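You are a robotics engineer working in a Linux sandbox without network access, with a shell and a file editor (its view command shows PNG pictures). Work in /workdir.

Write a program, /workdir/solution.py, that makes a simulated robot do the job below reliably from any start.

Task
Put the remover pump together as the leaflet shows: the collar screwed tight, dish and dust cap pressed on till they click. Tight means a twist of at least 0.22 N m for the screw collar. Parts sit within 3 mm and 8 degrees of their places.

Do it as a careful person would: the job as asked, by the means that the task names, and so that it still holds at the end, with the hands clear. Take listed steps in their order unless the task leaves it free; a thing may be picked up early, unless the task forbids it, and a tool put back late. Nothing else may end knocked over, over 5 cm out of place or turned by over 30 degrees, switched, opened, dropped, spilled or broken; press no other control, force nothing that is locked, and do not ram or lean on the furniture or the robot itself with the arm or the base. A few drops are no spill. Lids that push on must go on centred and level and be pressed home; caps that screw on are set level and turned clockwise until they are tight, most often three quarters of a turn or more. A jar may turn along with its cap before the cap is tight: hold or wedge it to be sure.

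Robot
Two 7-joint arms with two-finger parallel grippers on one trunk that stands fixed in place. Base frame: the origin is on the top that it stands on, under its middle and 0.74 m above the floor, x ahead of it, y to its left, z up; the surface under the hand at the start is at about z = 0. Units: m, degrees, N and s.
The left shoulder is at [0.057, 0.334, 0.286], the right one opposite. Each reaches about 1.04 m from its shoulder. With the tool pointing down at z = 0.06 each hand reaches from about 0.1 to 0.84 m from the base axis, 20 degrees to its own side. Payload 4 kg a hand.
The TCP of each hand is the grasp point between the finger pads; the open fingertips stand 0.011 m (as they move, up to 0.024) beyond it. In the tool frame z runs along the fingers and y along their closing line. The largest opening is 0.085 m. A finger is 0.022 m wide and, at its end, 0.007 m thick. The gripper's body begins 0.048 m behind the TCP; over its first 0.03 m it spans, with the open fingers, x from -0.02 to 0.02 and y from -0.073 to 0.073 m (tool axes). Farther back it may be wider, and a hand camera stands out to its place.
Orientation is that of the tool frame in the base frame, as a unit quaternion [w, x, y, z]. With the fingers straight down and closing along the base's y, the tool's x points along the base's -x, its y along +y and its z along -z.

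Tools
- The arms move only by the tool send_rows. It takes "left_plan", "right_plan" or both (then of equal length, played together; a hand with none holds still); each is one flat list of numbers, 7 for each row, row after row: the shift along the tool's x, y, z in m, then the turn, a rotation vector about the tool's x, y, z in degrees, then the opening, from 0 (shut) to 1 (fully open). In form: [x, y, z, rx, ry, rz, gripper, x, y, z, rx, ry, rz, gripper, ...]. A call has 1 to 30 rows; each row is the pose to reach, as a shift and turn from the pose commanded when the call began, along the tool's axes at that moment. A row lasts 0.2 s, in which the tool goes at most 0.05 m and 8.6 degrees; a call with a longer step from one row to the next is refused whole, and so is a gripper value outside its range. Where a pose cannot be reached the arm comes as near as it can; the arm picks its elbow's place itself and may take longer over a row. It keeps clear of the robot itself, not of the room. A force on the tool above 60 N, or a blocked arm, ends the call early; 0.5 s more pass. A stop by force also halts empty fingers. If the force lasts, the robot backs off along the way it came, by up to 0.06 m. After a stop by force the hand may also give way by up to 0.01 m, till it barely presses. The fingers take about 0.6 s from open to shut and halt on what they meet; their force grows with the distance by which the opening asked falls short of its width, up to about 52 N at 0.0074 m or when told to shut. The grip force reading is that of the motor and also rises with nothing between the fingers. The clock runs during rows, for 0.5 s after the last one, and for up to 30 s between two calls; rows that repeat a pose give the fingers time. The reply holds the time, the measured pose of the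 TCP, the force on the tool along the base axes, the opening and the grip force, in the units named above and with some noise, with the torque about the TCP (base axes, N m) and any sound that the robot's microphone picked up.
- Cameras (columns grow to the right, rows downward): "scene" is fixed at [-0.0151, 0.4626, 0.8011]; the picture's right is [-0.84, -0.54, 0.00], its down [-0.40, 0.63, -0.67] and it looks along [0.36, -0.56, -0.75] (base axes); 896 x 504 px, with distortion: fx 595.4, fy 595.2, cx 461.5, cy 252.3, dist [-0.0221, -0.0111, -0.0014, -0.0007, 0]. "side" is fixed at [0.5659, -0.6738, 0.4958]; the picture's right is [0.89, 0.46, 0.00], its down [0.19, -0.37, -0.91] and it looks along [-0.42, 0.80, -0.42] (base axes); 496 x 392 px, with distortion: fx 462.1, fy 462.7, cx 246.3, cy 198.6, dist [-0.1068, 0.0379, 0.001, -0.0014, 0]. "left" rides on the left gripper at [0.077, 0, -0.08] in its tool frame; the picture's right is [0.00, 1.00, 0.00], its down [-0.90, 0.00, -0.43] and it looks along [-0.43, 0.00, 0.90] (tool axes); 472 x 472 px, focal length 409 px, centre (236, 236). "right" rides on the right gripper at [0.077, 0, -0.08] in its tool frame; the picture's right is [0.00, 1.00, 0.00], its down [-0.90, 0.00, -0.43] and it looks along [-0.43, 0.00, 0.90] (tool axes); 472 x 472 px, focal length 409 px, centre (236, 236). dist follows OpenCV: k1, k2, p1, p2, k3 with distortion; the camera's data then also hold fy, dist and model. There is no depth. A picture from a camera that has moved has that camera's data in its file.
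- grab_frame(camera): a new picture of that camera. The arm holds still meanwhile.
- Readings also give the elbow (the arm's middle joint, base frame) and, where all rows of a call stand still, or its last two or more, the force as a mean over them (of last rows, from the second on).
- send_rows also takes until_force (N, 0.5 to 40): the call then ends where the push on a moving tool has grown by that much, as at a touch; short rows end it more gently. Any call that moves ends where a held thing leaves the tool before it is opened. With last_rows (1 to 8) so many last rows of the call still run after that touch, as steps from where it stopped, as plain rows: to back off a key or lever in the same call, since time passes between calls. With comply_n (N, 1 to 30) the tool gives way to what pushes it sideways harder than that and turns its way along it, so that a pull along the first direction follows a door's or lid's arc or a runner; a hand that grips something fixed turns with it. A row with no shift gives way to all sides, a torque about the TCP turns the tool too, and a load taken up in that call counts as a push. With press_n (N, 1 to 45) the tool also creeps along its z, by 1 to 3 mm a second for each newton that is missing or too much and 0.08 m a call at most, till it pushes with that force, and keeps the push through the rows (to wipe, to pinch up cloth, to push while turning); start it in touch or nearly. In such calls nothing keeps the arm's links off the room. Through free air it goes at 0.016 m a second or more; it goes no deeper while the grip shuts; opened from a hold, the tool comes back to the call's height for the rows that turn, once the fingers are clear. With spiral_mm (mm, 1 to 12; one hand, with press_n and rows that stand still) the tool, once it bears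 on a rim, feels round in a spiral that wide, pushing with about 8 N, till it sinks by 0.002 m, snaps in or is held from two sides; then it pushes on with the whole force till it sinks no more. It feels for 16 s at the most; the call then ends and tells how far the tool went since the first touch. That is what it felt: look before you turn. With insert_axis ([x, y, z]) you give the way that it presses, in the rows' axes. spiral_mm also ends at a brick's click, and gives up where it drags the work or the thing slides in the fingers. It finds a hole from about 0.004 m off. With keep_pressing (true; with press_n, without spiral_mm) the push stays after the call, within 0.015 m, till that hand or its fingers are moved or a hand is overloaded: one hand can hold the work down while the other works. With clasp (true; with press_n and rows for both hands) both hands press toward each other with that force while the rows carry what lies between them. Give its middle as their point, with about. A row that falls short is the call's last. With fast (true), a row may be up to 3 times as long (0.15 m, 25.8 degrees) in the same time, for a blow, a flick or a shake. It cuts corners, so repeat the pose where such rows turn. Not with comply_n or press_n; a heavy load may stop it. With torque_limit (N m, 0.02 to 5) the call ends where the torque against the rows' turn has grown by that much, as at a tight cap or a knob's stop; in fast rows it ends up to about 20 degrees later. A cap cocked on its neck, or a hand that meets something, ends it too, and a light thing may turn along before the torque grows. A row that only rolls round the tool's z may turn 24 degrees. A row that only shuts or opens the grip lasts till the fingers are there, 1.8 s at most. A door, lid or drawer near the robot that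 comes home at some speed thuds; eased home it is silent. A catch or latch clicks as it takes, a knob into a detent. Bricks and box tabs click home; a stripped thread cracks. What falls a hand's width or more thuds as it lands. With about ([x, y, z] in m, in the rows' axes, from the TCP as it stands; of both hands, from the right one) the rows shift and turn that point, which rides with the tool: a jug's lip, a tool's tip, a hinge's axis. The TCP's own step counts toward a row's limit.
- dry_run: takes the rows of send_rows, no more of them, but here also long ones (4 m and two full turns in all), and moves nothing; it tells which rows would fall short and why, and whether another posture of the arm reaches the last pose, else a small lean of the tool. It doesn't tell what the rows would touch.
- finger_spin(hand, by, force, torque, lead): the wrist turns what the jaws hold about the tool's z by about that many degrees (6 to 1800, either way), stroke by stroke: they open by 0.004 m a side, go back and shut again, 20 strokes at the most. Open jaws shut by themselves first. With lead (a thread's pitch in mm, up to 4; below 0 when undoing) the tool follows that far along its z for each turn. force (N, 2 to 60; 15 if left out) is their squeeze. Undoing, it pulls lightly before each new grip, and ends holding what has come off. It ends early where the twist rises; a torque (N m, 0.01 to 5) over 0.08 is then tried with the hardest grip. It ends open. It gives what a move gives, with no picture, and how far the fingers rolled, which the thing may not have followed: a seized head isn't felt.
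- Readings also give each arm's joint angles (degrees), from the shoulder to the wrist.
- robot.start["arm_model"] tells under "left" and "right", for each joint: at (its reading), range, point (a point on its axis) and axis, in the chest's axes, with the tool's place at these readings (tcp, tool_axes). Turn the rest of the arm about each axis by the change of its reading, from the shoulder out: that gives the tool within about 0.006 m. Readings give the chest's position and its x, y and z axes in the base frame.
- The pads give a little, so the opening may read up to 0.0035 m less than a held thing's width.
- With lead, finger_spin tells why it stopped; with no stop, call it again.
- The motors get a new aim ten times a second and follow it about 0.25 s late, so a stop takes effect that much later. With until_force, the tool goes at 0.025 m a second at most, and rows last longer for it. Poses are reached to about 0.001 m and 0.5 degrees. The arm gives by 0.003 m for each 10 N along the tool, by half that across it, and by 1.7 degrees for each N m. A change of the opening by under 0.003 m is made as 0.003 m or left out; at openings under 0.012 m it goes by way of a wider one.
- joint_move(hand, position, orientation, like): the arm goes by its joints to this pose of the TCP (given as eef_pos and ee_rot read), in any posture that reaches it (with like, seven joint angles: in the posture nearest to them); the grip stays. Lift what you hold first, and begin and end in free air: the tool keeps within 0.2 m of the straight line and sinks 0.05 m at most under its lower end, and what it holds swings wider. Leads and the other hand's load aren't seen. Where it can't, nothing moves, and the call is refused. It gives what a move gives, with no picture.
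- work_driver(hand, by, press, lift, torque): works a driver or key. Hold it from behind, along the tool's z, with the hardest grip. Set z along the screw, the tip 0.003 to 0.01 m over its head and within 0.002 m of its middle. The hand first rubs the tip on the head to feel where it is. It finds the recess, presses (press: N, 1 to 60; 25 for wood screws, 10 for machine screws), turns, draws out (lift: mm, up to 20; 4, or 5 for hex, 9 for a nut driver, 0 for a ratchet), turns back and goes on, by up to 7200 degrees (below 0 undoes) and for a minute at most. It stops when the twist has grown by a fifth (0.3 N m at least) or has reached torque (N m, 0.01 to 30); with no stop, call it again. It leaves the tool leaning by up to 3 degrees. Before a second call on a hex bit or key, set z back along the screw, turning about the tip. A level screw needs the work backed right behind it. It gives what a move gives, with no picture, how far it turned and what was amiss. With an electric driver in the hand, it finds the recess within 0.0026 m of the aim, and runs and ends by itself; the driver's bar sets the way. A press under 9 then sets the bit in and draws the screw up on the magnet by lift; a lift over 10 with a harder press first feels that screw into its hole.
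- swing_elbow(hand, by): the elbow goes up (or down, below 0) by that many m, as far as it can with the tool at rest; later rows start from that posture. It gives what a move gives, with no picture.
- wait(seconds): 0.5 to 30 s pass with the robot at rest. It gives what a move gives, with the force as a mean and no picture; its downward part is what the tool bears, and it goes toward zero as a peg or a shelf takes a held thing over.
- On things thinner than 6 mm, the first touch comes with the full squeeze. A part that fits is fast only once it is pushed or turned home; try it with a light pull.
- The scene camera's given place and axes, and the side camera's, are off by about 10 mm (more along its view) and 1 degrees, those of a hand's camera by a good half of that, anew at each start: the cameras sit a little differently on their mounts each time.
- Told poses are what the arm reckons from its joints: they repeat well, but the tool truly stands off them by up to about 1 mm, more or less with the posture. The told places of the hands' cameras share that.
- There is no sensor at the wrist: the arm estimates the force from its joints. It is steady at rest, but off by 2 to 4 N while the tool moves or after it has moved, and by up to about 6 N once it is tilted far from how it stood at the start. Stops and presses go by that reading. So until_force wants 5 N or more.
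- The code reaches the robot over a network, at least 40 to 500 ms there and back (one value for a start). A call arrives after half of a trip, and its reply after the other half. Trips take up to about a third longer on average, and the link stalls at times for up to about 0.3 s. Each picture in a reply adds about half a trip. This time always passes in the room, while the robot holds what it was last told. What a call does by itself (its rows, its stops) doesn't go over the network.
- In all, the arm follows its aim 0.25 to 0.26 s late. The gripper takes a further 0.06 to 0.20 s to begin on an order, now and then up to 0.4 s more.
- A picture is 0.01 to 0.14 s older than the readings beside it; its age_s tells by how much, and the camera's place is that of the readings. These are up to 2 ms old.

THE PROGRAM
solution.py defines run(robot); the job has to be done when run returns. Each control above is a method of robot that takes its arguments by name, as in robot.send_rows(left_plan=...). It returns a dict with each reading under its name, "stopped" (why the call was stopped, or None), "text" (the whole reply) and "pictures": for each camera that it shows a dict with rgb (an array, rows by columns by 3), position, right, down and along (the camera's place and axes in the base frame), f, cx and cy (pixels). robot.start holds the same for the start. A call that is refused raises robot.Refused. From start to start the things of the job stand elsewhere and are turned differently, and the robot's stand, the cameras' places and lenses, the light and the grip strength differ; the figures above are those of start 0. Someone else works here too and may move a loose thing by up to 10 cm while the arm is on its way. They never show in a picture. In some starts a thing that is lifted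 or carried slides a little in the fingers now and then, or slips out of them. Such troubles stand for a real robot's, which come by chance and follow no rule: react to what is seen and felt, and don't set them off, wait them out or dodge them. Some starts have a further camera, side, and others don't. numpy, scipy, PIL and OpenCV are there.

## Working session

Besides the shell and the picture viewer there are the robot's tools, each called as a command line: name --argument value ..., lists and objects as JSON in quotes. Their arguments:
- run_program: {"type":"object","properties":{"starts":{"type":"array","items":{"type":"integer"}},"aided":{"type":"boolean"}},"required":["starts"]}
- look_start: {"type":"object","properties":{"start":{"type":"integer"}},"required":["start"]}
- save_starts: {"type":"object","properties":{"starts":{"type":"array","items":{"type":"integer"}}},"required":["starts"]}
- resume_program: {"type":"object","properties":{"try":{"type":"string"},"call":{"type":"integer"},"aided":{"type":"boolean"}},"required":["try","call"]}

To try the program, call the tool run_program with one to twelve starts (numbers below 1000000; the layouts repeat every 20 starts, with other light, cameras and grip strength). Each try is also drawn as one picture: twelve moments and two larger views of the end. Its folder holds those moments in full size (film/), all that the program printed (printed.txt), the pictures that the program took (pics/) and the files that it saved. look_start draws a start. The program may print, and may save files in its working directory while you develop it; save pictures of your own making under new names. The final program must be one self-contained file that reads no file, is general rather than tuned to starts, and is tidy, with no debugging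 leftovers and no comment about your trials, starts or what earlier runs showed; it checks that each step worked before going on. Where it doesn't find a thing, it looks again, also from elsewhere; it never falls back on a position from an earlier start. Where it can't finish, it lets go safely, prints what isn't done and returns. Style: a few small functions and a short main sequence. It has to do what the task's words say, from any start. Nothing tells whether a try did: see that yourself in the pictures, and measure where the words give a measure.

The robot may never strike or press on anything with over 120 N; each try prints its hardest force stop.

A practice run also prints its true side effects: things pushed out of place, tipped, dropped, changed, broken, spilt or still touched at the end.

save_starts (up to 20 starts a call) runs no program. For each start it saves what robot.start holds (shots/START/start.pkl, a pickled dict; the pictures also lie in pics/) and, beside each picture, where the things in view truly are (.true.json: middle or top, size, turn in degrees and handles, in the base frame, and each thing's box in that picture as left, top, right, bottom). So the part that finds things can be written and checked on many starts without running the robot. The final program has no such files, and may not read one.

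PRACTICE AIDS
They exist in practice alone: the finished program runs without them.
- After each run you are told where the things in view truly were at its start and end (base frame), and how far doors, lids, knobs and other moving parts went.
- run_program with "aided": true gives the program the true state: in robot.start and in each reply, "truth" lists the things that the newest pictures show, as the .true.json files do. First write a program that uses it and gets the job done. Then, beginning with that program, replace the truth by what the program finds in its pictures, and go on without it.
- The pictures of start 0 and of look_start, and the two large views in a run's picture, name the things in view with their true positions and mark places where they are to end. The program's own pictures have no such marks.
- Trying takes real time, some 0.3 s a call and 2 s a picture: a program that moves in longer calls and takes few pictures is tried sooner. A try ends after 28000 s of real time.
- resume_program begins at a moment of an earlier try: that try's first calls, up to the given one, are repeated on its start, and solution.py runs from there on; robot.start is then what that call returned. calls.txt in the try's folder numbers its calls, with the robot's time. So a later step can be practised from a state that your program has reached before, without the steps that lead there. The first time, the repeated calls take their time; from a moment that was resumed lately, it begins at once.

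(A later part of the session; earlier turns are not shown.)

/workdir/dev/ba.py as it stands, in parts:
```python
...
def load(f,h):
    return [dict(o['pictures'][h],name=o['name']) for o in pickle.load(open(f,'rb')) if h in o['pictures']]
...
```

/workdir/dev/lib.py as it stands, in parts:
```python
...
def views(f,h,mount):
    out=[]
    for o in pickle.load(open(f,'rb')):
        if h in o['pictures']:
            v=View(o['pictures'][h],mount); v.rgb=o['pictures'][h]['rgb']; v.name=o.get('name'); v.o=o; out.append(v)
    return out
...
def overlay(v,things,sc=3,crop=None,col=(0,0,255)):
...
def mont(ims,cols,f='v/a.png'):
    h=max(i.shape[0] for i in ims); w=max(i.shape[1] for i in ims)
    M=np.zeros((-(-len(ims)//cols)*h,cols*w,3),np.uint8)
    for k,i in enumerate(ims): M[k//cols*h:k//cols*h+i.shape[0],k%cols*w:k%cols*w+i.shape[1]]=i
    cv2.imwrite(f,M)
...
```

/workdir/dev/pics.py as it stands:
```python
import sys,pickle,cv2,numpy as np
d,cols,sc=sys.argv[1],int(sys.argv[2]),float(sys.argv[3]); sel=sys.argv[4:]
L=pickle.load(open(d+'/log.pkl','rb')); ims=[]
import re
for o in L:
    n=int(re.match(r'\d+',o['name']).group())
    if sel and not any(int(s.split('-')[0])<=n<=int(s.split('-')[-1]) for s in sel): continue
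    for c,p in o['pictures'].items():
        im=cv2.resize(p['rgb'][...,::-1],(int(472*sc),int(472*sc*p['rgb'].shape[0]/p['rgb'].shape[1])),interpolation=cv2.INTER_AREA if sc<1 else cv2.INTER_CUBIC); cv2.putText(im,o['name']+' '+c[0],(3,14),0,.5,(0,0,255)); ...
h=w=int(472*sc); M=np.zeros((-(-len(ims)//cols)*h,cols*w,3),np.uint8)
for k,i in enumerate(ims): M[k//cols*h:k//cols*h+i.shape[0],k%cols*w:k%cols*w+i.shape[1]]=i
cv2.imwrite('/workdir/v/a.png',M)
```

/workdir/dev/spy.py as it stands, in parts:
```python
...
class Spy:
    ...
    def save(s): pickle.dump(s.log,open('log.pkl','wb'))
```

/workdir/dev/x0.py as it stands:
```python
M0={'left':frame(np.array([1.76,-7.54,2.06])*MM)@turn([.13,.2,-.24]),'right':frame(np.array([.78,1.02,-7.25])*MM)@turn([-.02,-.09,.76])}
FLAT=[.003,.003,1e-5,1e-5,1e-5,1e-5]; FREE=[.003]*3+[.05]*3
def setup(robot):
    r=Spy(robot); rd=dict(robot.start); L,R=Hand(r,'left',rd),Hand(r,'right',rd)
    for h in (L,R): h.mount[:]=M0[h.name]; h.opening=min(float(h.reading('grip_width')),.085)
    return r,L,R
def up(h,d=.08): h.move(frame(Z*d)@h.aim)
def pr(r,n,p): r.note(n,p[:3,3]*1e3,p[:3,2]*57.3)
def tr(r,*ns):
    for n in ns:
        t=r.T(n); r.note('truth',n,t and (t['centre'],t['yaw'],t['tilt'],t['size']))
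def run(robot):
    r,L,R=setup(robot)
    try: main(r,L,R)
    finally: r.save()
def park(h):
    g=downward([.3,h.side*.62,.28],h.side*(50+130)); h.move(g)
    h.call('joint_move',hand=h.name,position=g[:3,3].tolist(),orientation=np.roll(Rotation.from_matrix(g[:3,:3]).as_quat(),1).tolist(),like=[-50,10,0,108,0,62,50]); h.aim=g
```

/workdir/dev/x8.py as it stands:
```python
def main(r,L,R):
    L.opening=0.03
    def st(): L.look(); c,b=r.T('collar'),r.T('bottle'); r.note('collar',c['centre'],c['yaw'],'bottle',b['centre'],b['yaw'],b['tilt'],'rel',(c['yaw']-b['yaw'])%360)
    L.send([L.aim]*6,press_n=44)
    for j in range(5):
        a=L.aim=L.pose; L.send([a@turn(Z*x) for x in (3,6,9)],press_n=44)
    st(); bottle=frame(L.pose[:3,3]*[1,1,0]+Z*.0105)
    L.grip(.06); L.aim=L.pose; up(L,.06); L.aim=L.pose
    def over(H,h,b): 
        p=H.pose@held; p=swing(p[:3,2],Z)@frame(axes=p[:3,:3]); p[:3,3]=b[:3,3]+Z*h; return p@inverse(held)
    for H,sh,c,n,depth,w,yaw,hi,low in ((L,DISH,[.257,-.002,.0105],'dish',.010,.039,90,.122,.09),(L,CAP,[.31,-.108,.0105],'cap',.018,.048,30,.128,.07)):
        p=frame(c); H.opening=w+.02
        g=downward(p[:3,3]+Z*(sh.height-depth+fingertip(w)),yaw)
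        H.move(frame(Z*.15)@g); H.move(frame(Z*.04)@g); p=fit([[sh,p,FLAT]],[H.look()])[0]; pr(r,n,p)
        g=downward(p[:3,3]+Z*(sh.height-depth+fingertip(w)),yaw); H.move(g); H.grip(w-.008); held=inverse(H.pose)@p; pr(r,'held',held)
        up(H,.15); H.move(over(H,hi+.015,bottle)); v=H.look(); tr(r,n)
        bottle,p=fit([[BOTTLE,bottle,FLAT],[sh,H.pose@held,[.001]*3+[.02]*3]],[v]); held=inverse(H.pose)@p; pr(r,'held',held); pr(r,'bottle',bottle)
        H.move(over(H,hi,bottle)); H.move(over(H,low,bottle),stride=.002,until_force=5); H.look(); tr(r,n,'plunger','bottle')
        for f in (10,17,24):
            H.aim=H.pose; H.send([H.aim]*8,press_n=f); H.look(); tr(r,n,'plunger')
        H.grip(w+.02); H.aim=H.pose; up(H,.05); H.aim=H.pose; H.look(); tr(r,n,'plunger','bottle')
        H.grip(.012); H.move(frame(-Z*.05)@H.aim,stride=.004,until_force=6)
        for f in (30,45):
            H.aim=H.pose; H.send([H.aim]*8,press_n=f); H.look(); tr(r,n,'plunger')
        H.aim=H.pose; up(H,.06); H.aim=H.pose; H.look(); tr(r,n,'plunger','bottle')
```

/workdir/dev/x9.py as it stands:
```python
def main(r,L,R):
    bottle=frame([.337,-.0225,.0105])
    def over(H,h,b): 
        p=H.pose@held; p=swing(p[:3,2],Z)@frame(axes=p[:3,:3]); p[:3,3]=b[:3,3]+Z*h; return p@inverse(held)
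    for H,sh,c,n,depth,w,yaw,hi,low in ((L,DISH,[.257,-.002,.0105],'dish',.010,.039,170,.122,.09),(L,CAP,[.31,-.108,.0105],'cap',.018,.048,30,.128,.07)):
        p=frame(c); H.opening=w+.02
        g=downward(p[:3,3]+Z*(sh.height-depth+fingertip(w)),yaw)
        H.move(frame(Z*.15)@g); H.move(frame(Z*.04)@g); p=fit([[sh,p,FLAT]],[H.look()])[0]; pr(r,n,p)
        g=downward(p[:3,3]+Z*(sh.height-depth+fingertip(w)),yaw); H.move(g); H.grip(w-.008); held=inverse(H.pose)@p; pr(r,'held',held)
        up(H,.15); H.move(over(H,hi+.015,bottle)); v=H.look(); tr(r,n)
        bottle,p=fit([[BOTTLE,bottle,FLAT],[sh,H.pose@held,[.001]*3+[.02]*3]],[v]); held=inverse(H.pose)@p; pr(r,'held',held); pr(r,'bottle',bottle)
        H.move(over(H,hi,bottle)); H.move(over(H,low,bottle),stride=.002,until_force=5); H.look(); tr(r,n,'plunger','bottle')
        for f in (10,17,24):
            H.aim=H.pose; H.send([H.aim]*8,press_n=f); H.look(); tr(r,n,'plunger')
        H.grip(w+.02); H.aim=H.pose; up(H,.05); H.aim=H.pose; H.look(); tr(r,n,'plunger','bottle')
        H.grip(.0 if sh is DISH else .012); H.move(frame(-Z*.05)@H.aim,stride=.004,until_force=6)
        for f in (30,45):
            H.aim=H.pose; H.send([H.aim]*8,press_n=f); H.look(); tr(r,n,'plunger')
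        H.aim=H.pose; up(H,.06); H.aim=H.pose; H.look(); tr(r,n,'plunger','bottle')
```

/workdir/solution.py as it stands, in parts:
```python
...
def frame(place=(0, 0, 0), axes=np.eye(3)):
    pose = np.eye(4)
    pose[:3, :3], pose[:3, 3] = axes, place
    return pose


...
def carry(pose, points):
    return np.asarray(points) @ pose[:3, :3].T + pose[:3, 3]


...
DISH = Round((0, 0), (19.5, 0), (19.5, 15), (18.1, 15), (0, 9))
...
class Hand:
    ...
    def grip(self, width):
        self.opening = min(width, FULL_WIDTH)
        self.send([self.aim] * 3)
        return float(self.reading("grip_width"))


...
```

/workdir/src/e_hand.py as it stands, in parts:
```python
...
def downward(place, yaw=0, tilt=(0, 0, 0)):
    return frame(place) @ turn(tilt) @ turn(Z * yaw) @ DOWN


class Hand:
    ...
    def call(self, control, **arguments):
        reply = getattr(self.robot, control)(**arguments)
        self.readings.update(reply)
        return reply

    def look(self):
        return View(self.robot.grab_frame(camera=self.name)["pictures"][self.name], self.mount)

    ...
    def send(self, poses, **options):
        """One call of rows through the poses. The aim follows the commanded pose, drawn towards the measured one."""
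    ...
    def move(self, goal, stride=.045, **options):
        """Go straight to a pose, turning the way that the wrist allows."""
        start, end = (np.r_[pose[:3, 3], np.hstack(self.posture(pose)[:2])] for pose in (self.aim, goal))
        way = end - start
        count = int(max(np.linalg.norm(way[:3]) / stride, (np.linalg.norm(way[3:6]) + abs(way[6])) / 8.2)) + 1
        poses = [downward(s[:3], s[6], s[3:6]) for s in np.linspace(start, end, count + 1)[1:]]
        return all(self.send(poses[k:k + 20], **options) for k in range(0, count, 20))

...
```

```bash
cd /workdir && grep -E "##|stopped|press|heard|sound|click" runs/020_start0/trace.txt | sed "s/ q=.*//; s/, \[0.0[0-9]*, 0.0[0-9]*, 0.0[0-9]*\])//; s/the force on the tool changed.*got//" | cut -c1-170; python3 dev/pics.py runs/020_start0 7 .5
```

```text
1 l t=333.6 p=[335.9 -18.1 119.1] F=[-6.2 8.6 44.9] M=[0.94 0.2 -0.03] w=40.7/49.7 {'press_n': 44} 
2 l t=335.0 p=[337.3 -19.6 119.0] F=[-2.4 6.0 42.4] M=[0.62 0.14 0.05] w=40.3/49.9 {'press_n': 44} 
3 l t=336.2 p=[337.2 -21.5 119.2] F=[-3.1 3.1 42.5] M=[0.66 0.24 0.28] w=40.3/49.8 {'press_n': 44} 
4 l t=337.4 p=[336.7 -21.9 119.2] F=[-3.1 3.3 42.5] M=[0.75 0.25 0.22] w=40.3/50.2 {'press_n': 44} 
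5 l t=338.6 p=[336.5 -21.9 119.1] F=[-2.9 3.3 44.7] M=[0.51 0.21 0.5] w=40.3/50.1 {'press_n': 44} 
6 l t=339.8 p=[336.8 -22.2 119.1] F=[-3.1 1.2 42.9] M=[0.71 -0.04 0.57] w=40.3/50.0 {'press_n': 44} 
## collar [0.337, -0.022, 0.092] 25.0 bottle [0.337, -0.022, 0.05] -139.0 0 rel 164.0
## dish [257.5   -1.59  10.5 ] [ 0.  -0.  57.3]
13 l t=348.8 p=[256.5 -2.3 68.9] F=[0.3 0.1 2.3] M=[0.25 -0.05 -0.02] w=60.7/0.5  ['stops so far: 1 the hardest at 60 N' 'stopped in row 1 (left hand): the force on the t
## held [-0.71 -0.51 57.41] [  0.    -0.49 -57.3 ]
## truth dish ([0.258, -0.002, 0.018], 13.0, 0
## held [-0.89 -0.49 57.26] [ -0.06  -0.44 -57.3 ]
## bottle [336.5  -22.57  10.5 ] [ 0.  -0.  57.3]
## truth dish ([0.258, -0.002, 0.018], 13.0, 0
## truth plunger ([0.337, -0.023, 0.11], -141.0, 0
## truth bottle ([0.337, -0.023, 0.051], -139.0, 0
21 l t=360.2 p=[335.9 -23.8 141.3] F=[0.0 0.2 2.6] M=[0.19 0.0 0.05] w=30.7/0.0 {'press_n': 10} ['stops so far: 1 the hardest at 60 N']
## truth dish ([0.258, -0.002, 0.018], 13.0, 0
## truth plunger ([0.337, -0.023, 0.11], -141.0, 0
23 l t=362.6 p=[335.9 -23.6 130.1] F=[-2.8 1.9 16.1] M=[0.36 0.18 0.05] w=30.7/1.3 {'press_n': 17} ['stops so far: 1 the hardest at 60 N']
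## truth dish ([0.258, -0.002, 0.018], 13.0, 0
## truth plunger ([0.337, -0.024, 0.11], -141.0, 0
25 l t=364.9 p=[336.2 -24.0 130.0] F=[-2.6 3.1 24.5] M=[0.37 0.26 0.05] w=31.1/2.8 {'press_n': 24} ['stops so far: 1 the hardest at 60 N']
## truth dish ([0.258, -0.002, 0.018], 13.0, 0
## truth plunger ([0.338, -0.024, 0.11], -141.0, 0
## truth dish ([0.258, -0.002, 0.018], 13.0, 0
## truth plunger ([0.338, -0.024, 0.11], -141.0, 0
## truth bottle ([0.338, -0.024, 0.051], -139.0, 0
31 l t=373.3 p=[336.3 -23.4 131.1] F=[0.7 -1.3 3.0] M=[0.23 0.22 0.05] w=11.8/0.1 {'until_force': 6} ['stops so far: 1 the hardest at 60 N' "stopped in row 12 (left hand)
32 l t=375.5 p=[336.7 -24.2 130.8] F=[-3.0 3.8 28.2] M=[0.39 0.31 0.04] w=11.8/0.9 {'press_n': 30} ['stops so far: 1 the hardest at 60 N']
## truth dish ([0.258, -0.002, 0.018], 13.0, 0
## truth plunger ([0.338, -0.025, 0.11], -141.0, 0
34 l t=377.8 p=[337.3 -24.8 130.7] F=[-5.0 7.0 45.9] M=[0.47 0.44 0.03] w=12.6/2.2 {'press_n': 45} ['stops so far: 1 the hardest at 60 N']
## truth dish ([0.258, -0.002, 0.018], 13.0, 0
## truth plunger ([0.339, -0.026, 0.11], -141.0, 0
## truth dish ([0.258, -0.002, 0.018], 13.0, 0
## truth plunger ([0.339, -0.026, 0.11], -139.0, 0
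## truth bottle ([0.339, -0.025, 0.051], -140.0, 0
## cap [ 309.12 -108.34   10.5 ] [ 0.  -0.  57.3]
## held [ 0.59 -0.89 43.1 ] [ -0.11  -0.03 -57.3 ]
## truth cap ([0.337, -0.022, 0.172], 167.0, 0
## held [ 0.56 -0.1  43.92] [ -0.09  -0.11 -57.3 ]
## bottle [338.03 -24.75  10.5 ] [ 0.  -0.  57.3]
48 l t=396.6 p=[338.1 -24.8 142.4] F=[-1.1 -2.5 1.8] M=[0.72 -0.2 0.05] w=48.1/49.8 {'until_force': 5} ['stops so far: 1 the hardest at 60 N' "stopped in row 4 (left hand
## truth cap ([0.338, -0.025, 0.119], 167.0, 0
## truth plunger ([0.339, -0.026, 0.11], -139.0, 0
## truth bottle ([0.339, -0.025, 0.051], -140.0, 0
50 l t=399.0 p=[338.4 -25.2 142.2] F=[-1.9 -1.6 11.0] M=[0.64 -0.25 0.03] w=48.1/51.0 {'press_n': 10} ['stops so far: 1 the hardest at 60 N']
## truth cap ([0.339, -0.026, 0.118], 167.0, 0
## truth plunger ([0.339, -0.026, 0.11], -139.0, 0
52 l t=401.3 p=[338.6 -25.3 141.1] F=[-1.6 0.6 16.8] M=[0.62 0.07 -0.04] w=48.1/51.3 {'press_n': 17} ['heard: snap' 'stops so far: 1 the hardest at 60 N']
## truth cap ([0.339, -0.026, 0.117], 167.0, 0
## truth plunger ([0.339, -0.026, 0.11], -139.0, 0
54 l t=403.7 p=[339.0 -25.9 141.2] F=[-2.7 2.8 25.0] M=[0.61 0.1 -0.03] w=48.1/51.0 {'press_n': 24} ['stops so far: 1 the hardest at 60 N']
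## truth cap ([0.339, -0.026, 0.117], 167.0, 0
## truth plunger ([0.34, -0.026, 0.11], -139.0, 0
## truth cap ([0.339, -0.026, 0.117], 167.0, 0
## truth plunger ([0.339, -0.026, 0.11], -139.0, 0
## truth bottle ([0.339, -0.026, 0.051], -140.0, 0
60 l t=410.7 p=[338.0 -24.7 160.9] F=[0.5 -0.1 2.0] M=[0.2 0.1 0.11] w=11.5/0.0 {'until_force': 6} ['stops so far: 1 the hardest at 60 N' "stopped in row 7 (left hand): "
61 l t=412.9 p=[338.7 -26.0 160.4] F=[-3.7 5.7 30.4] M=[0.21 0.23 0.08] w=12.6/2.7 {'press_n': 30} ['stops so far: 1 the hardest at 60 N']
## truth cap ([0.339, -0.027, 0.117], 167.0, 0
## truth plunger ([0.34, -0.027, 0.11], -139.0, 0
63 l t=415.3 p=[339.0 -26.4 160.1] F=[-4.0 7.6 44.6] M=[0.32 0.32 0.06] w=12.6/4.6 {'press_n': 45} ['stops so far: 1 the hardest at 60 N']
## truth cap ([0.34, -0.027, 0.117], 167.0, 0
## truth plunger ([0.34, -0.027, 0.11], -139.0, 0
## truth cap ([0.34, -0.027, 0.117], 167.0, 0
## truth plunger ([0.34, -0.027, 0.11], -140.0, 0
## truth bottle ([0.34, -0.027, 0.051], -140.0, 0
```

View /workdir/v/a.png

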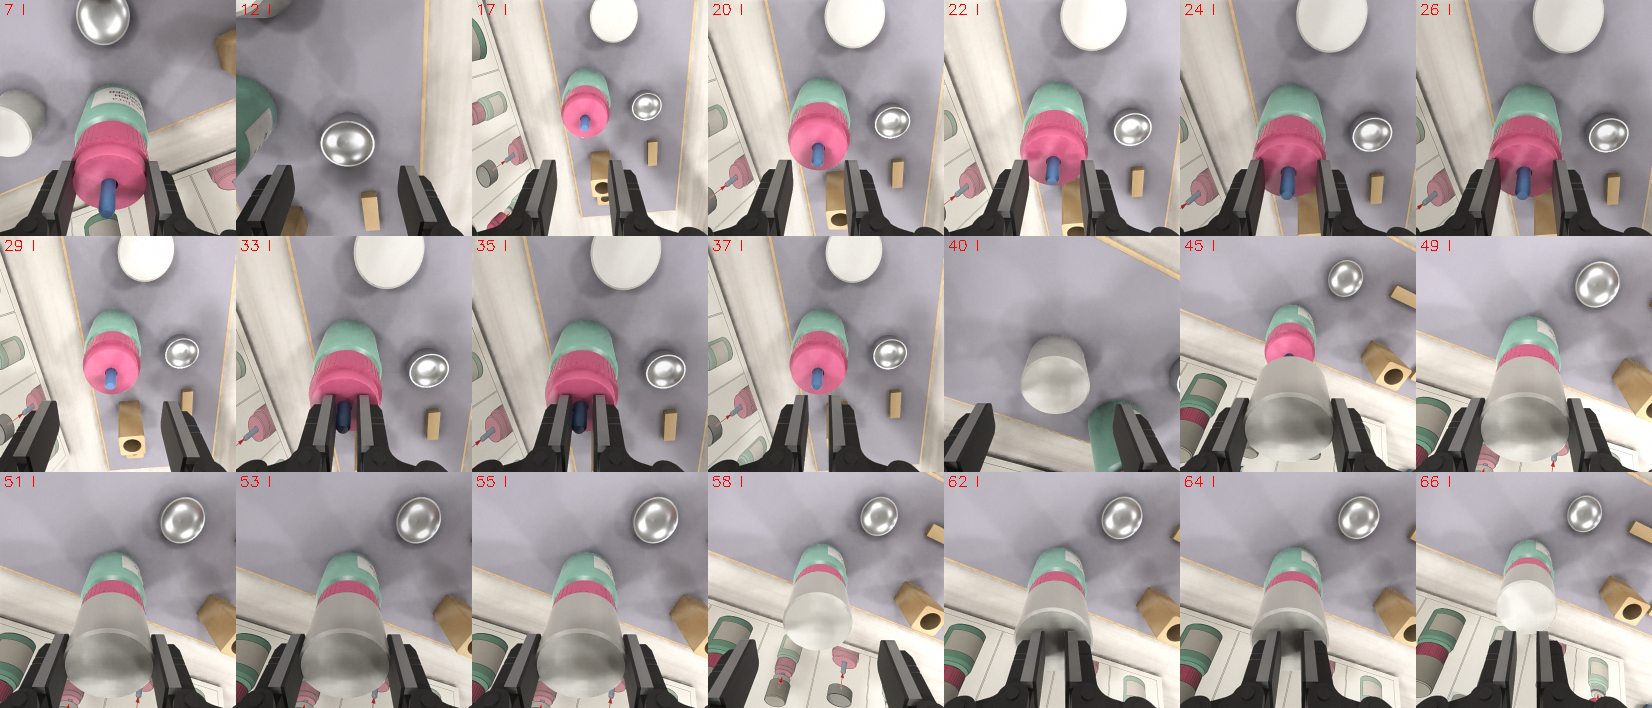

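```bash
cd /workdir && python3 - <<'EOF'
s=open('dev/x8.py').read()
i=s.index("    def over"); 
s="def main(r,L,R):\n    bottle=frame([.337,-.0225,.0105])\n"+s[i:].replace(".039,90,",".039,170,").replace("H.grip(.012)","H.grip(.0 if sh is DISH else .012)")
open('dev/x9.py','w').write(s)
EOF
cat src/[a-e]_*.py dev/spy.py dev/x0.py dev/x9.py > solution.py
```

```text
(no output)
```

resume_program --try "020_start0" --call 262 --aided true

```text
start 0: the program ran to its end; ended at 418 s after 58 calls; force stops 0; side effects: none; picture: runs/021_start0/film.png
truly, at the start (base frame, m): neck seal middle [0.236, 0.081, 0.02], turned -83.0 degrees; pump barrel middle [0.25, 0.212, 0.019], turned 69.0 degrees; coil spring middle [0.274, -0.05, 0.024], turned 60.0 degrees; pump plunger middle [0.226, 0.16, 0.026], turned -83.0 degrees; screw collar middle [0.381, 0.103, 0.021], turned 92.0 degrees; pump dish middle [0.256, 0.0, 0.018], turned 13.0 degrees; dust cap middle [0.309, -0.107, 0.03], turned 167.0 degrees; ribbon reel middle [0.618, -0.286, 0.015], turned 7.0 degrees; remover pump leaflet middle [0.538, 0.005, 0.133], turned -82.0 degrees; ribbon reel middle [0.594, -0.42, 0.015], turned 7.0 degrees; pump bottle middle [0.326, 0.001, 0.051], turned -83.0 degrees; wrapping paper pack middle [0.522, 0.458, 0.016], turned -80.0 degrees; small work board middle [0.286, -0.004, 0.037], turned -83.0 degrees
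truly, at the end (base frame, m): screw collar middle [0.339, -0.026, 0.092], turned 25.0 degrees; pump dish middle [0.339, -0.026, 0.125], turned 13.0 degrees; dust cap middle [0.339, -0.026, 0.117], turned 167.0 degrees; pump bottle middle [0.339, -0.026, 0.051], turned -140.0 degrees; small work board middle [0.287, -0.006, 0.037], turned -83.0 degrees; remover pump leaflet middle [0.538, 0.005, 0.133], turned -82.0 degrees; hand towel middle [0.379, -0.893, 0.15], its own corners [[0.28, -1.124, 0.142], [0.288, -1.122, 0.148], [0.293, -1.124, 0.154], [0.284, -1.107, 0.16]], 26% lying open; ribbon reel middle [0.618, -0.286, 0.015], turned 7.0 degrees
```

```bash
cd /workdir && grep -E "##|stopped|press|heard|sound|click" runs/021_start0/trace.txt | sed "s/ q=.*//; s/, \[0.0[0-9]*, 0.0[0-9]*, 0.0[0-9]*\])//; s/the force on the tool changed.*got//; s/ M=[^w]*w/ w/" | grep -v "truth bottle"| cut -c1-150; python3 dev/pics.py runs/021_start0 7 .5 1-45
```

```text
## dish [257.18  -0.78  10.5 ] [-0.   0.  57.3]
## held [-1.77 -0.67 29.48] [  0.82   0.16 -57.29]
## truth dish ([0.337, -0.023, 0.153], 13.0, 0
## held [-1.91  0.09 29.84] [  0.77   0.11 -57.29]
## bottle [337.06 -22.56  10.5 ] [ 0.   0.  57.3]
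11 l t=359.3 p=[339.2 -23.0 148.8] F=[-0.7 -0.5 2.2] w=38.9/46.1 {'until_force': 5} ["stopped in row 9 (left hand): "]
## truth dish ([0.338, -0.023, 0.127], 13.0, 1
## truth plunger None
13 l t=361.6 p=[339.5 -23.5 148.3] F=[-0.4 0.0 10.0] w=38.9/46.1 {'press_n': 10} 
## truth dish ([0.338, -0.023, 0.126], 13.0, 0
## truth plunger None
15 l t=363.9 p=[339.9 -24.1 147.1] F=[-2.6 2.1 18.2] w=38.9/45.7 {'press_n': 17} ['heard: snap']
## truth dish ([0.338, -0.024, 0.125], 13.0, 0
## truth plunger None
17 l t=366.3 p=[340.2 -24.5 146.9] F=[-2.8 2.5 23.4] w=38.9/46.0 {'press_n': 24} 
## truth dish ([0.339, -0.024, 0.125], 13.0, 1
## truth plunger None
## truth dish ([0.338, -0.024, 0.125], 14.0, 0
## truth plunger None
23 l t=374.6 p=[339.1 -22.4 151.9] F=[1.2 -0.7 2.0] w=0.0/42.1 {'until_force': 6} ["stopped in row 10 (left hand): "]
24 l t=376.8 p=[339.6 -25.5 150.5] F=[-4.6 1.7 29.0] w=0.0/42.1 {'press_n': 30} 
## truth dish ([0.338, -0.026, 0.124], 13.0, 5
## truth plunger None
26 l t=379.1 p=[339.5 -27.6 149.9] F=[-7.7 4.3 44.1] w=0.0/41.0 {'press_n': 45} 
## truth dish ([0.338, -0.028, 0.124], 13.0, 10
## truth plunger None
## truth dish ([0.339, -0.024, 0.125], 13.0, 0
## truth plunger None
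## cap [ 309.07 -108.16   10.5 ] [ 0.  -0.  57.3]
## held [-0.94 -0.37 43.5 ] [  0.28  -0.16 -57.3 ]
## truth cap ([0.338, -0.022, 0.173], 167.0, 0
## held [-1.65 -0.44 43.28] [  0.14  -0.28 -57.3 ]
## bottle [338.97 -23.43  10.5 ] [ 0.  -0.  57.3]
40 l t=398.4 p=[338.0 -23.9 141.8] F=[0.3 -0.4 2.6] w=48.1/51.1 {'until_force': 5} ["stopped in row 3 (left hand): "]
## truth cap ([0.339, -0.024, 0.119], 167.0, 0
## truth plunger None
42 l t=400.7 p=[338.0 -24.1 141.6] F=[0.6 -0.4 9.7] w=48.1/50.9 {'press_n': 10} 
## truth cap ([0.339, -0.024, 0.118], 167.0, 0
## truth plunger None
44 l t=403.1 p=[337.7 -24.4 140.6] F=[-0.7 1.4 17.4] w=48.1/51.3 {'press_n': 17} ['heard: snap']
## truth cap ([0.339, -0.024, 0.117], 167.0, 0
## truth plunger None
46 l t=405.4 p=[337.8 -25.2 140.5] F=[-1.4 2.6 23.3] w=48.1/51.4 {'press_n': 24} 
## truth cap ([0.339, -0.025, 0.117], 167.0, 0
## truth plunger None
## truth cap ([0.339, -0.024, 0.117], 167.0, 0
## truth plunger None
52 l t=412.4 p=[337.6 -23.9 161.0] F=[0.0 -0.6 3.2] w=11.5/0.0 {'until_force': 6} ["stopped in row 7 (left hand): "]
53 l t=414.6 p=[337.8 -25.0 160.4] F=[-4.2 4.9 30.6] w=12.6/2.4 {'press_n': 30} 
## truth cap ([0.339, -0.025, 0.117], 167.0, 0
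## truth plunger None
55 l t=417.0 p=[338.4 -25.6 160.1] F=[-4.4 6.6 44.6] w=12.6/4.3 {'press_n': 45} 
## truth cap ([0.339, -0.026, 0.117], 167.0, 0
## truth plunger None
## truth cap ([0.339, -0.026, 0.117], 167.0, 0
## truth plunger None
```

View /workdir/v/a.png

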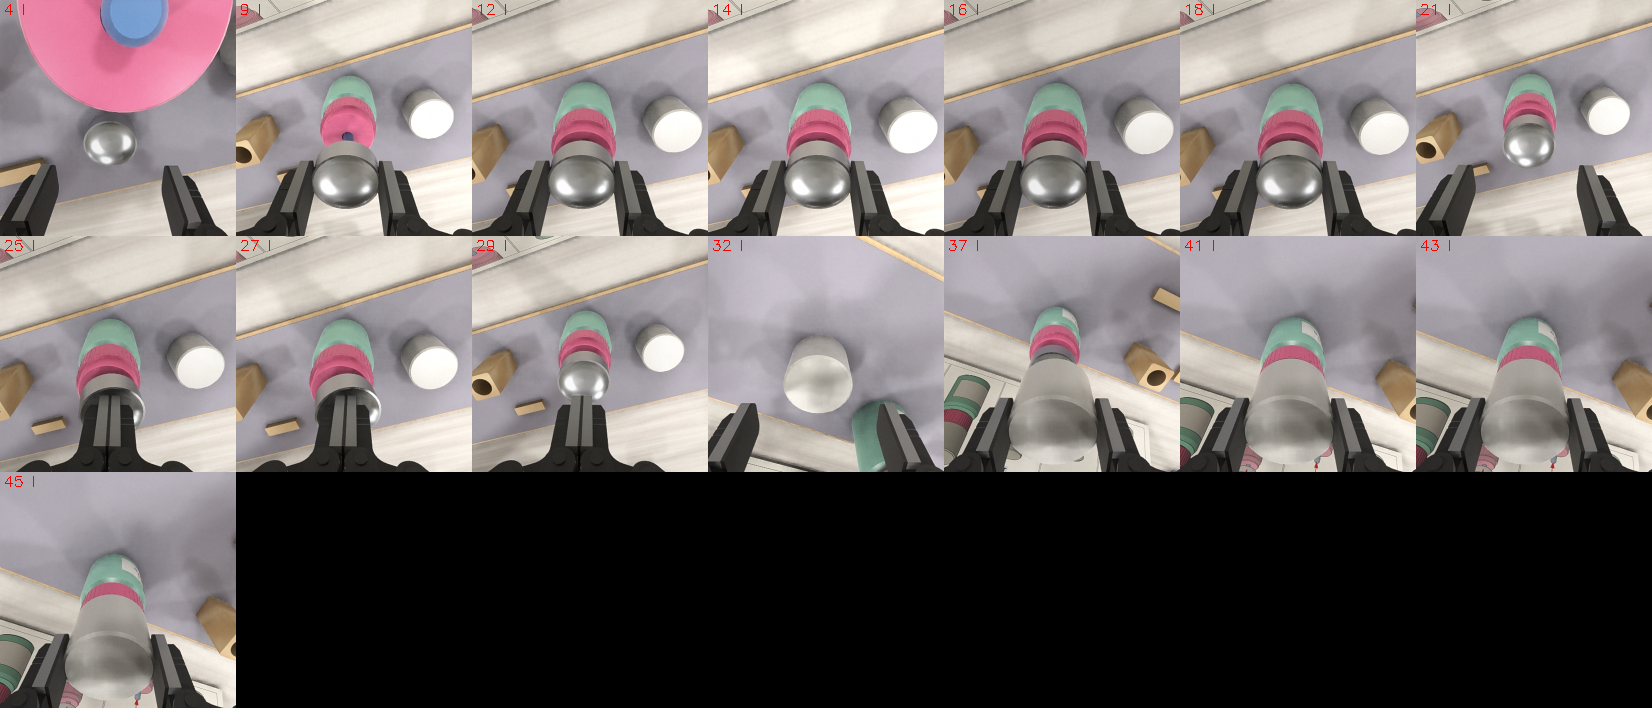

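```bash
cd /workdir && python3 - <<'EOF'
exec(open('dev/lib.py').read())
ims=[]
for s in (3,6,8):
    for h in ('left','right'):
        for v in views(f'runs/005_start{s}/log.pkl',h,np.eye(4))[:2]: ims.append(overlay(v,[],.85))
mont(ims,4)
rows=[]
for s in range(20):
    things={}
    for f in glob.glob(f'shots/{s}/pics/*.true.json'):
        for t in json.load(open(f))['things']: things[t['name']+str(np.round(t['centre'],1))]=t
    parts=[t for t in things.values() if t['name'].split()[-1] in('barrel','spring','plunger','collar','dish','cap','seal')]
    clut=[t for t in things.values() if t['name'].split()[-1] not in('barrel','spring','plunger','collar','dish','cap','seal','bottle','board','leaflet')]
    def gap(p,c):
        d=(np.array(p['centre'])-c['centre'])[:2]; a=np.radians(c.get('yaw',0)); l=np.abs([d@[np.cos(a),np.sin(a)],d@[-np.sin(a),np.cos(a)]])-np.array(c.get('size',[.1,.1]))[:2]/2
        return np.linalg.norm(np.maximum(l,0))
    g=min(((gap(p,c),p['name'],c['name'],c.get('size')) for p in parts for c in clut),default=None)
    out=[]
    for p in parts:
        d=[np.hypot(p['centre'][0]-.057,p['centre'][1]-k*.334) for k in(1,-1)]
        if not any(.28<x<.66 for x in d): out.append((p['name'],np.round(d,2).tolist()))
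    print(s,round(g[0],3),*g[1:],out)
EOF
```

```text
0 0.238 screw collar wrapping paper pack [0.26, 0.13, 0.032] []
1 0.228 pump plunger wrapping paper pack [0.26, 0.13, 0.032] [('pump plunger', [0.21, 0.71])]
2 0.254 dust cap ribbon reel [0.096, 0.096, 0.029] []
3 0.14 pump plunger wrapping paper pack [0.26, 0.13, 0.032] []
4 0.221 pump barrel ribbon reel [0.096, 0.096, 0.029] []
5 0.227 dust cap ribbon reel [0.096, 0.096, 0.029] []
6 0.257 dust cap ribbon reel [0.096, 0.096, 0.029] []
7 0.163 pump barrel wrapping paper pack [0.26, 0.13, 0.032] []
8 0.221 pump barrel wrapping paper pack [0.26, 0.13, 0.032] [('pump plunger', [0.17, 0.67])]
9 0.202 screw collar ribbon reel [0.096, 0.096, 0.029] [('pump dish', [0.67, 0.22])]
10 0.169 pump dish ribbon reel [0.096, 0.096, 0.029] [('pump dish', [0.67, 0.28])]
11 0.211 screw collar ribbon reel [0.096, 0.096, 0.029] []
12 0.203 dust cap ribbon reel [0.096, 0.096, 0.029] []
13 0.21 pump dish ribbon reel [0.096, 0.096, 0.029] []
14 0.209 dust cap ribbon reel [0.096, 0.096, 0.029] []
15 0.208 pump dish ribbon reel [0.096, 0.096, 0.029] []
16 0.182 pump barrel ribbon reel [0.096, 0.096, 0.029] [('pump plunger', [0.22, 0.68])]
17 0.2 pump plunger wrapping paper pack [0.26, 0.13, 0.032] []
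18 0.229 pump barrel ribbon reel [0.096, 0.096, 0.029] []
19 0.181 pump barrel wrapping paper pack [0.26, 0.13, 0.032] []
```

View /workdir/v/a.png

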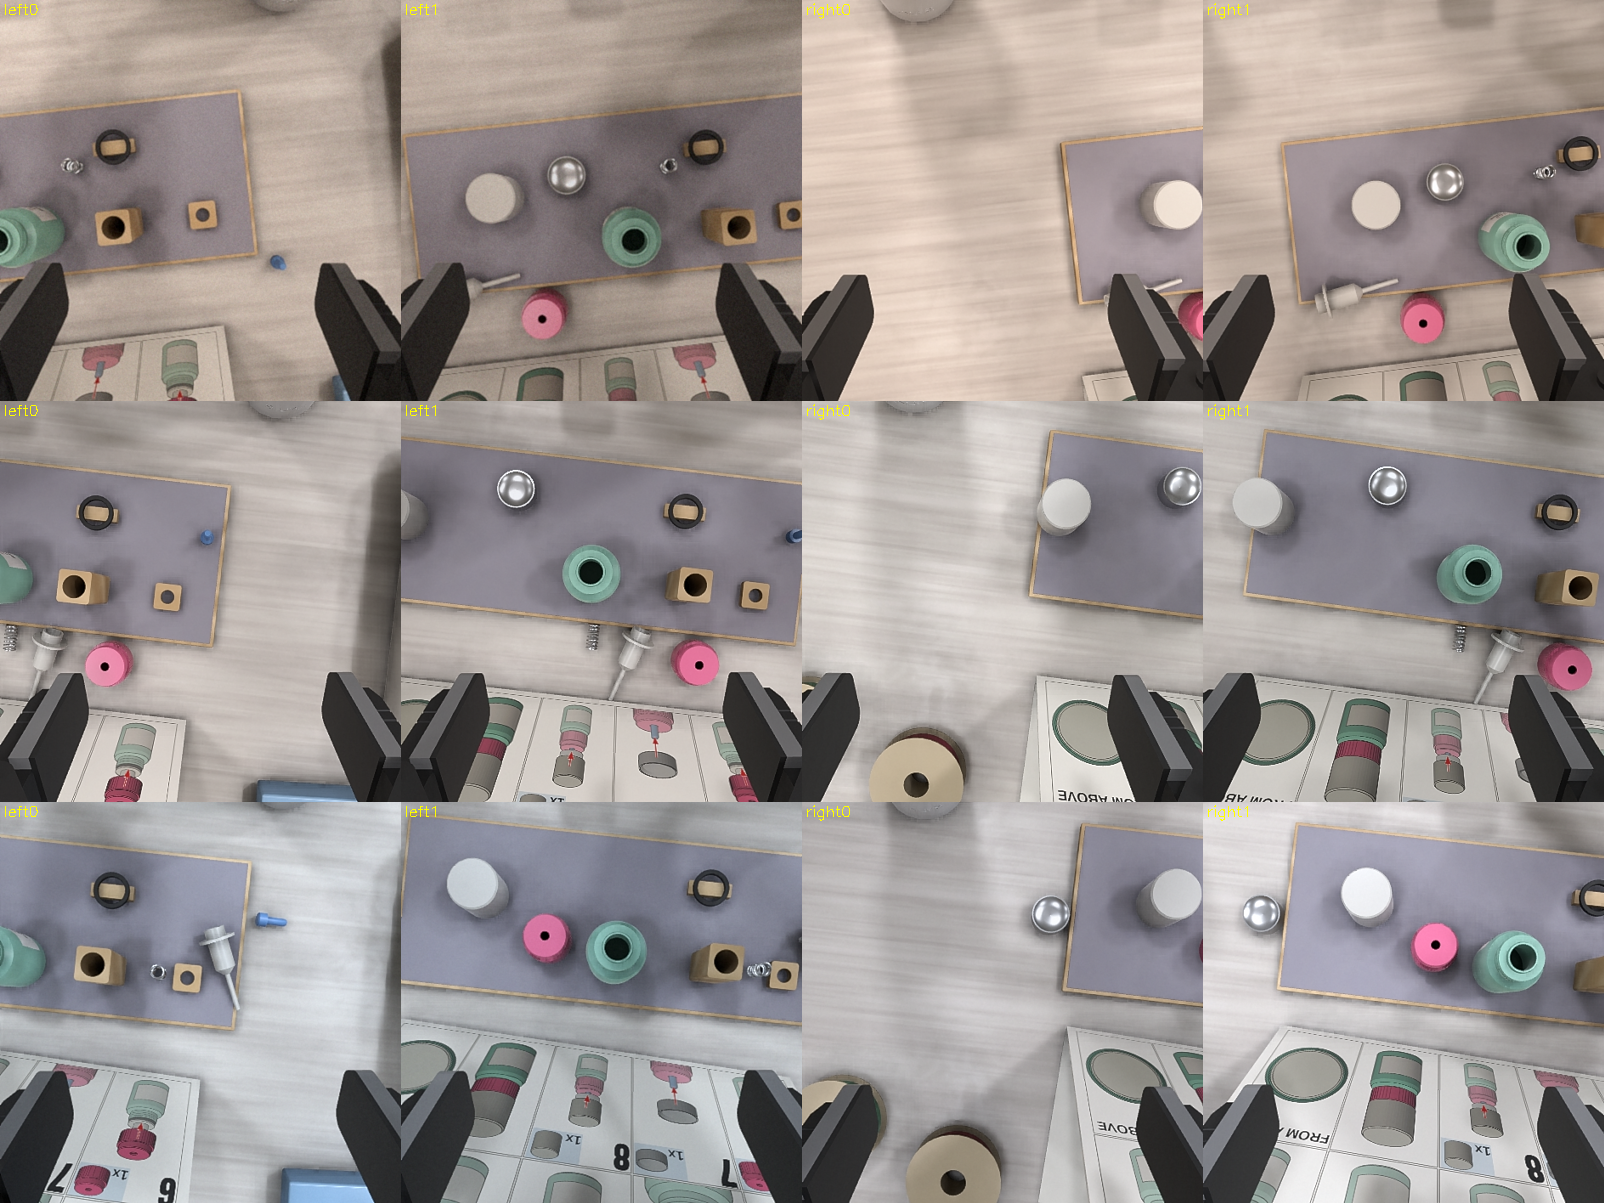

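```bash
cd /workdir && python3 - <<'EOF'
exec(open('dev/lib.py').read())
for s in range(0,20):
    d=pickle.load(open(f'shots/{s}/start.pkl','rb'))
    if s<12: print(s,*[f"{np.round(d[h+'_eef_pos'],2)} {np.int32(d[h+'_joint angles'])}" for h in('left','right')], np.round(d['chest position'],3))
print(d['arm_model']['left'])
print([k for k in d])
EOF
cat dev/base1.py | head -60; cat dev/e4.py
```

```text
0 [0.4  0.22 0.36] [-40  30 -93  89  30  92 128] [ 0.49 -0.24  0.31] [-27  30 -64  82  27  84 143] [-0.    0.    0.29]
1 [0.5  0.29 0.29] [-28  26 -50  86  20  76 156] [ 0.37 -0.05  0.39] [ 39  14  -3  73   0  91 137] [0.   0.   0.29]
2 [0.34 0.17 0.39] [ 24   0  -5  90   0  88 150] [ 0.44 -0.13  0.3 ] [  0  23 -42  85  15  77 137] [-0.    0.    0.29]
3 [0.38 0.25 0.3 ] [124 -30  80 104  30  82 129] [ 0.37 -0.08  0.34] [ 27  13 -15  85   3  81 137] [0.   0.   0.29]
4 [0.43 0.15 0.3 ] [ -2  19 -37  89  11  75 143] [ 0.5  -0.2   0.28] [-16  31 -54  81  25  79 141] [-0.   -0.    0.29]
5 [0.35 0.13 0.37] [  9   6 -27  88   3  85 142] [ 0.41 -0.2   0.34] [-26  18 -62  88  16  83 143] [ 0.   -0.    0.29]
6 [0.33 0.17 0.39] [ 24   0  -5  91   0  88 150] [ 0.44 -0.15  0.33] [  0  18 -36  84  10  81 144] [0.   0.   0.29]
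7 [0.4  0.22 0.33] [-39  33 -93  93  33  88 124] [ 0.43 -0.15  0.33] [ -3  18 -40  84  12  81 142] [ 0.   -0.    0.29]
8 [0.38 0.25 0.37] [123 -29  75  93  28  93 131] [ 0.37 -0.09  0.38] [ 23  10 -18  80   3  88 138] [0.   0.   0.29]
9 [0.54 0.05 0.3 ] [ 18  37 -24  58  14  87 140] [ 0.52 -0.44  0.28] [  23   32   63   83  -29   82 -139] [ 0.   -0.    0.29]
10 [0.45 0.09 0.34] [ 19  21 -18  73   7  85 142] [ 0.34 -0.31  0.38] [104 -31  59  98  27  97 134] [0.   0.   0.29]
11 [0.32 0.2  0.39] [ 27  -2   0  94   0  88 152] [ 0.37 -0.08  0.35] [ 27  13 -15  84   3  82 137] [-0.   -0.    0.29]
{'at': [-36.24, 35.17, -83.71, 78.28, 35.19, 95.98, 138.03], 'range': [[-175.0, 175.0], [-126.0, 126.0], [-175.0, 175.0], [2.0, 145.0], [-175.0, 175.0], [-117.0, 117.0], [-175.0, 175.0]], 'point': [[0.06, 0.33, -0.1283], [0.0568, 0.3343, 0.0], [0.1508, 0.4111, 0.172], [0.2448, 0.4791, 0.3476], [0.3953, 0.3371, 0.373], [0.4736, 0.2666, 0.3841], [0.4736, 0.2666, 0.2166]], 'axis': [[0.0, 0.0, -1.0], [-0.5912, 0.8066, 0.0], [0.4646, 0.3405, 0.8175], [0.5907, 0.5687, -0.5725], [0.7404, -0.664, 0.1043], [0.6676, 0.7445, 0.0007], [0.0005, 0.0005, -1.0]], 'slides': [False, False, False, False, False, False, False], 'tcp': [0.4737, 0.2666, 0.0746], 'tool_axes': [[-1.0, -0.0015, -0.0005], [-0.0015, 1.0, 0.0005], [0.0005, 0.0005, -1.0]]}
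['stopped', 'text', 'time', 'left_eef_pos', 'left_ee_rot', 'left_force', 'left_moment', 'left_grip_width', 'left_grip_force', 'left_joint angles', 'left_elbow', 'right_eef_pos', 'right_ee_rot', 'right_force', 'right_moment', 'right_grip_width', 'right_grip_force', 'right_joint angles', 'right_elbow', 'chest position', 'chest axes', 'pictures', 'arm_model']
import numpy as np, cv2, pickle, json, time
from scipy.spatial.transform import Rotation as Rot

def unit(v):
    v=np.asarray(v,float); return v/np.linalg.norm(v)
def quatR(q): return Rot.from_quat([q[1],q[2],q[3],q[0]]).as_matrix()
def Rquat(R):
    q=Rot.from_matrix(R).as_quat(); return [float(q[3]),float(q[0]),float(q[1]),float(q[2])]
def turn(axis,deg): return Rot.from_rotvec(unit(axis)*np.radians(deg)).as_matrix()
def rvec(R): return Rot.from_matrix(R).as_rotvec(degrees=True)
def rmat(v): return Rot.from_rotvec(v,degrees=True).as_matrix()
DOWN=np.diag([-1.,1,-1]); Z=np.array([0,0,1.])
def down(yaw=0,pitch=0):
    return turn([0,0,1],yaw)@turn([0,1,0],-pitch)@DOWN
CAM_P=np.array([.077,0,-.08]); CAM_A=unit([-.43,0,.9027])
SIDE={'left':1,'right':-1}
class Bot:
    def __init__(s,robot):
        s.r=robot; s.last=robot.start; s.grip={h:min(1,robot.start[h+'_grip_width']/.085) for h in SIDE}; s.log=[]
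        s.cmd={h:s.pose(h) for h in SIDE}; s.truth=robot.start.get('truth')
    def pose(s,h): return np.array(s.last[h+'_eef_pos']),quatR(s.last[h+'_ee_rot'])
    def call(s,name,**kw):
        o=getattr(s.r,name)(**kw)
        if 'left_eef_pos' in o: s.last=o
        if 'truth' in o: s.truth=o['truth']
        return o
    def T(s,n):
        for t in s.truth:
            if n in t['name'] and 'leaflet' not in t['name']: return t
    def brief(s,h,o):
        std=('time','left_','right_','chest','left joints','right joints')
        extra=[l for l in o['text'].split('\n') if not l.startswith(std)]
        return f"t={o['time']} p={o[h+'_eef_pos']} F={o[h+'_force']} M={o[h+'_moment']} w={o[h+'_grip_width']} gf={o[h+'_grip_force']} {extra}"
    def rows(s,h,rows,tag='rows',**kw):
        o=s.call('send_rows',**{h+'_plan':[float(x) for r in rows for x in r]},**kw)
        s.grip[h]=rows[-1][6]; s.cmd[h]=s.pose(h); print(h,tag,s.brief(h,o)); return o
    def move(s,h,p,R=None,grip=None,step=.045,dstep=8,hold=0,**kw):
        p=np.asarray(p,float)
        if grip is not None: s.grip[h]=grip
        for it in range(6):
            p0,R0=s.cmd[h]
            if R is None: R=R0
            d=R0.T@(p-p0); rv=rvec(R0.T@R)
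            n=max(1,int(np.ceil(max(np.linalg.norm(d)/step,np.linalg.norm(rv)/dstep))))
            rows=[]; m=min(n,30)
            for i in list(range(1,m+1))+[m]*min(hold,30-m): rows+=[*(d*i/n),*(rv*i/n),s.grip[h]]
            o=s.call('send_rows',**{h+'_plan':[float(x) for x in rows]},**kw)
            pc,Rc=p0+R0@d*m/n,R0@rmat(rv*m/n); p1,R1=s.pose(h)
            if o['stopped'] or 'press_n' in kw or np.linalg.norm(p1-pc)>.004 or np.linalg.norm(rvec(Rc.T@R1))>2: s.cmd[h]=(p1,R1)
            else: s.cmd[h]=(pc+.15*(p1-pc),Rc@rmat(.15*rvec(Rc.T@R1)))
            if n<=30 or o['stopped']: break
        print(h,'move err',np.round((p1-p)*1e3,1),round(np.linalg.norm(rvec(R1.T@R)),2),s.brief(h,o),o[h+'_joint angles'])
        return o
    def look(s,h,target,dist,yaw,pitch):
        R=down(yaw,pitch); return s.move(h,np.asarray(target)-R@(CAM_P+CAM_A*dist),R)
    def shot(s,cam,name=None):
        o=s.call('grab_frame',camera=cam); o['state']=s.last; o['name']=name; s.log.append(o)
        if name: cv2.imwrite(name+'.png',o['pictures'][cam]['rgb'][...,::-1])
        return o
    def save(s): pickle.dump(s.log,open('log.pkl','wb'))
def run(robot):
    b=Bot(robot)
    B=np.array(b.T('bottle')['centre'])
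    import builtins
    for h,s in SIDE.items():
        p,R=b.pose(h); b.move(h,[.33,s*.3,max(p[2],.32)],down())
    for h,s in SIDE.items():
        b.look(h,[.31,s*.24,0],.38,0,-25); b.shot(h,h+'0')
        b.look(h,[.31,s*.04,0],.38,0,-25); b.shot(h,h+'1')
        for k,yaw in enumerate((0,90,180)):
            b.move(h,[B[0]-.02,B[1]+s*.03,.19],down(s*yaw)); b.shot(h,h+str(k+2))
        b.move(h,[.3,s*.33,.28],down(s*90))
    b.save()
```

```bash
cd /workdir && cat > dev/s1.py <<'EOF'
def park(h):
    g=downward([.3,h.side*.62,.34],h.side*160)
    h.call('joint_move',hand=h.name,position=g[:3,3].tolist(),orientation=np.roll(Rotation.from_matrix(g[:3,:3]).as_quat(),1).tolist(),like=[-50,8,0,100,0,70,70]); h.aim=g
def run(robot):
    r=Spy(robot); rd=dict(robot.start); hands=Hand(r,'left',rd),Hand(r,'right',rd)
    for h in hands:
        h.send([frame(Z*.04*k)@h.aim for k in (1,2)])
        try: park(h)
        except robot.Refused as e: print('refused',e)
    for h in hands:
        s=h.side
        for x,y in ((.31,.265),(.34,.125),(.30,-.005)):
            h.move(downward([x,s*y,.265],s*90,[s*25.5,0,0])); h.look()
        for x,yaw in ((.27,0),(.34,180)):
            h.move(downward([x,s*.05,.2],s*yaw)); h.look()
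        h.move(downward([.3,s*.62,.34],s*160))
    r.save()
EOF
cat src/[a-e]_*.py dev/spy.py dev/s1.py > solution.py; python3 - <<'EOF'
exec(open('dev/lib.py').read()); exec(open('src/e_hand.py').read())
p=downward([.31,.265,.265],90,[25.5,0,0]); print(p[:3,:3]@[-.43,0,.9],carry(p,[.077,0,-.08]),carry(p,[0,0,-.31]))
p=downward([.31,.265,.265],90,[-25.5,0,0]); print(p[:3,:3]@[-.43,0,.9],carry(p,[.077,0,-.08]),carry(p,[0,0,-.31]))
EOF
```

```text
[ 0.    0.78 -0.63] [0.31 0.16 0.3 ] [0.31 0.13 0.54]
[ 0.  0. -1.] [0.31 0.23 0.37] [0.31 0.4  0.54]
```

```bash
cd /workdir && sed -i 's/((.31,.265),(.34,.125),(.30,-.005))/((.31,.385),(.34,.25),(.30,.115))/; s/\[s\*25.5,0,0\]/[-s*25.5,0,0]/' dev/s1.py && cat src/[a-e]_*.py dev/spy.py dev/s1.py > solution.py
```

```text
(no output)
```

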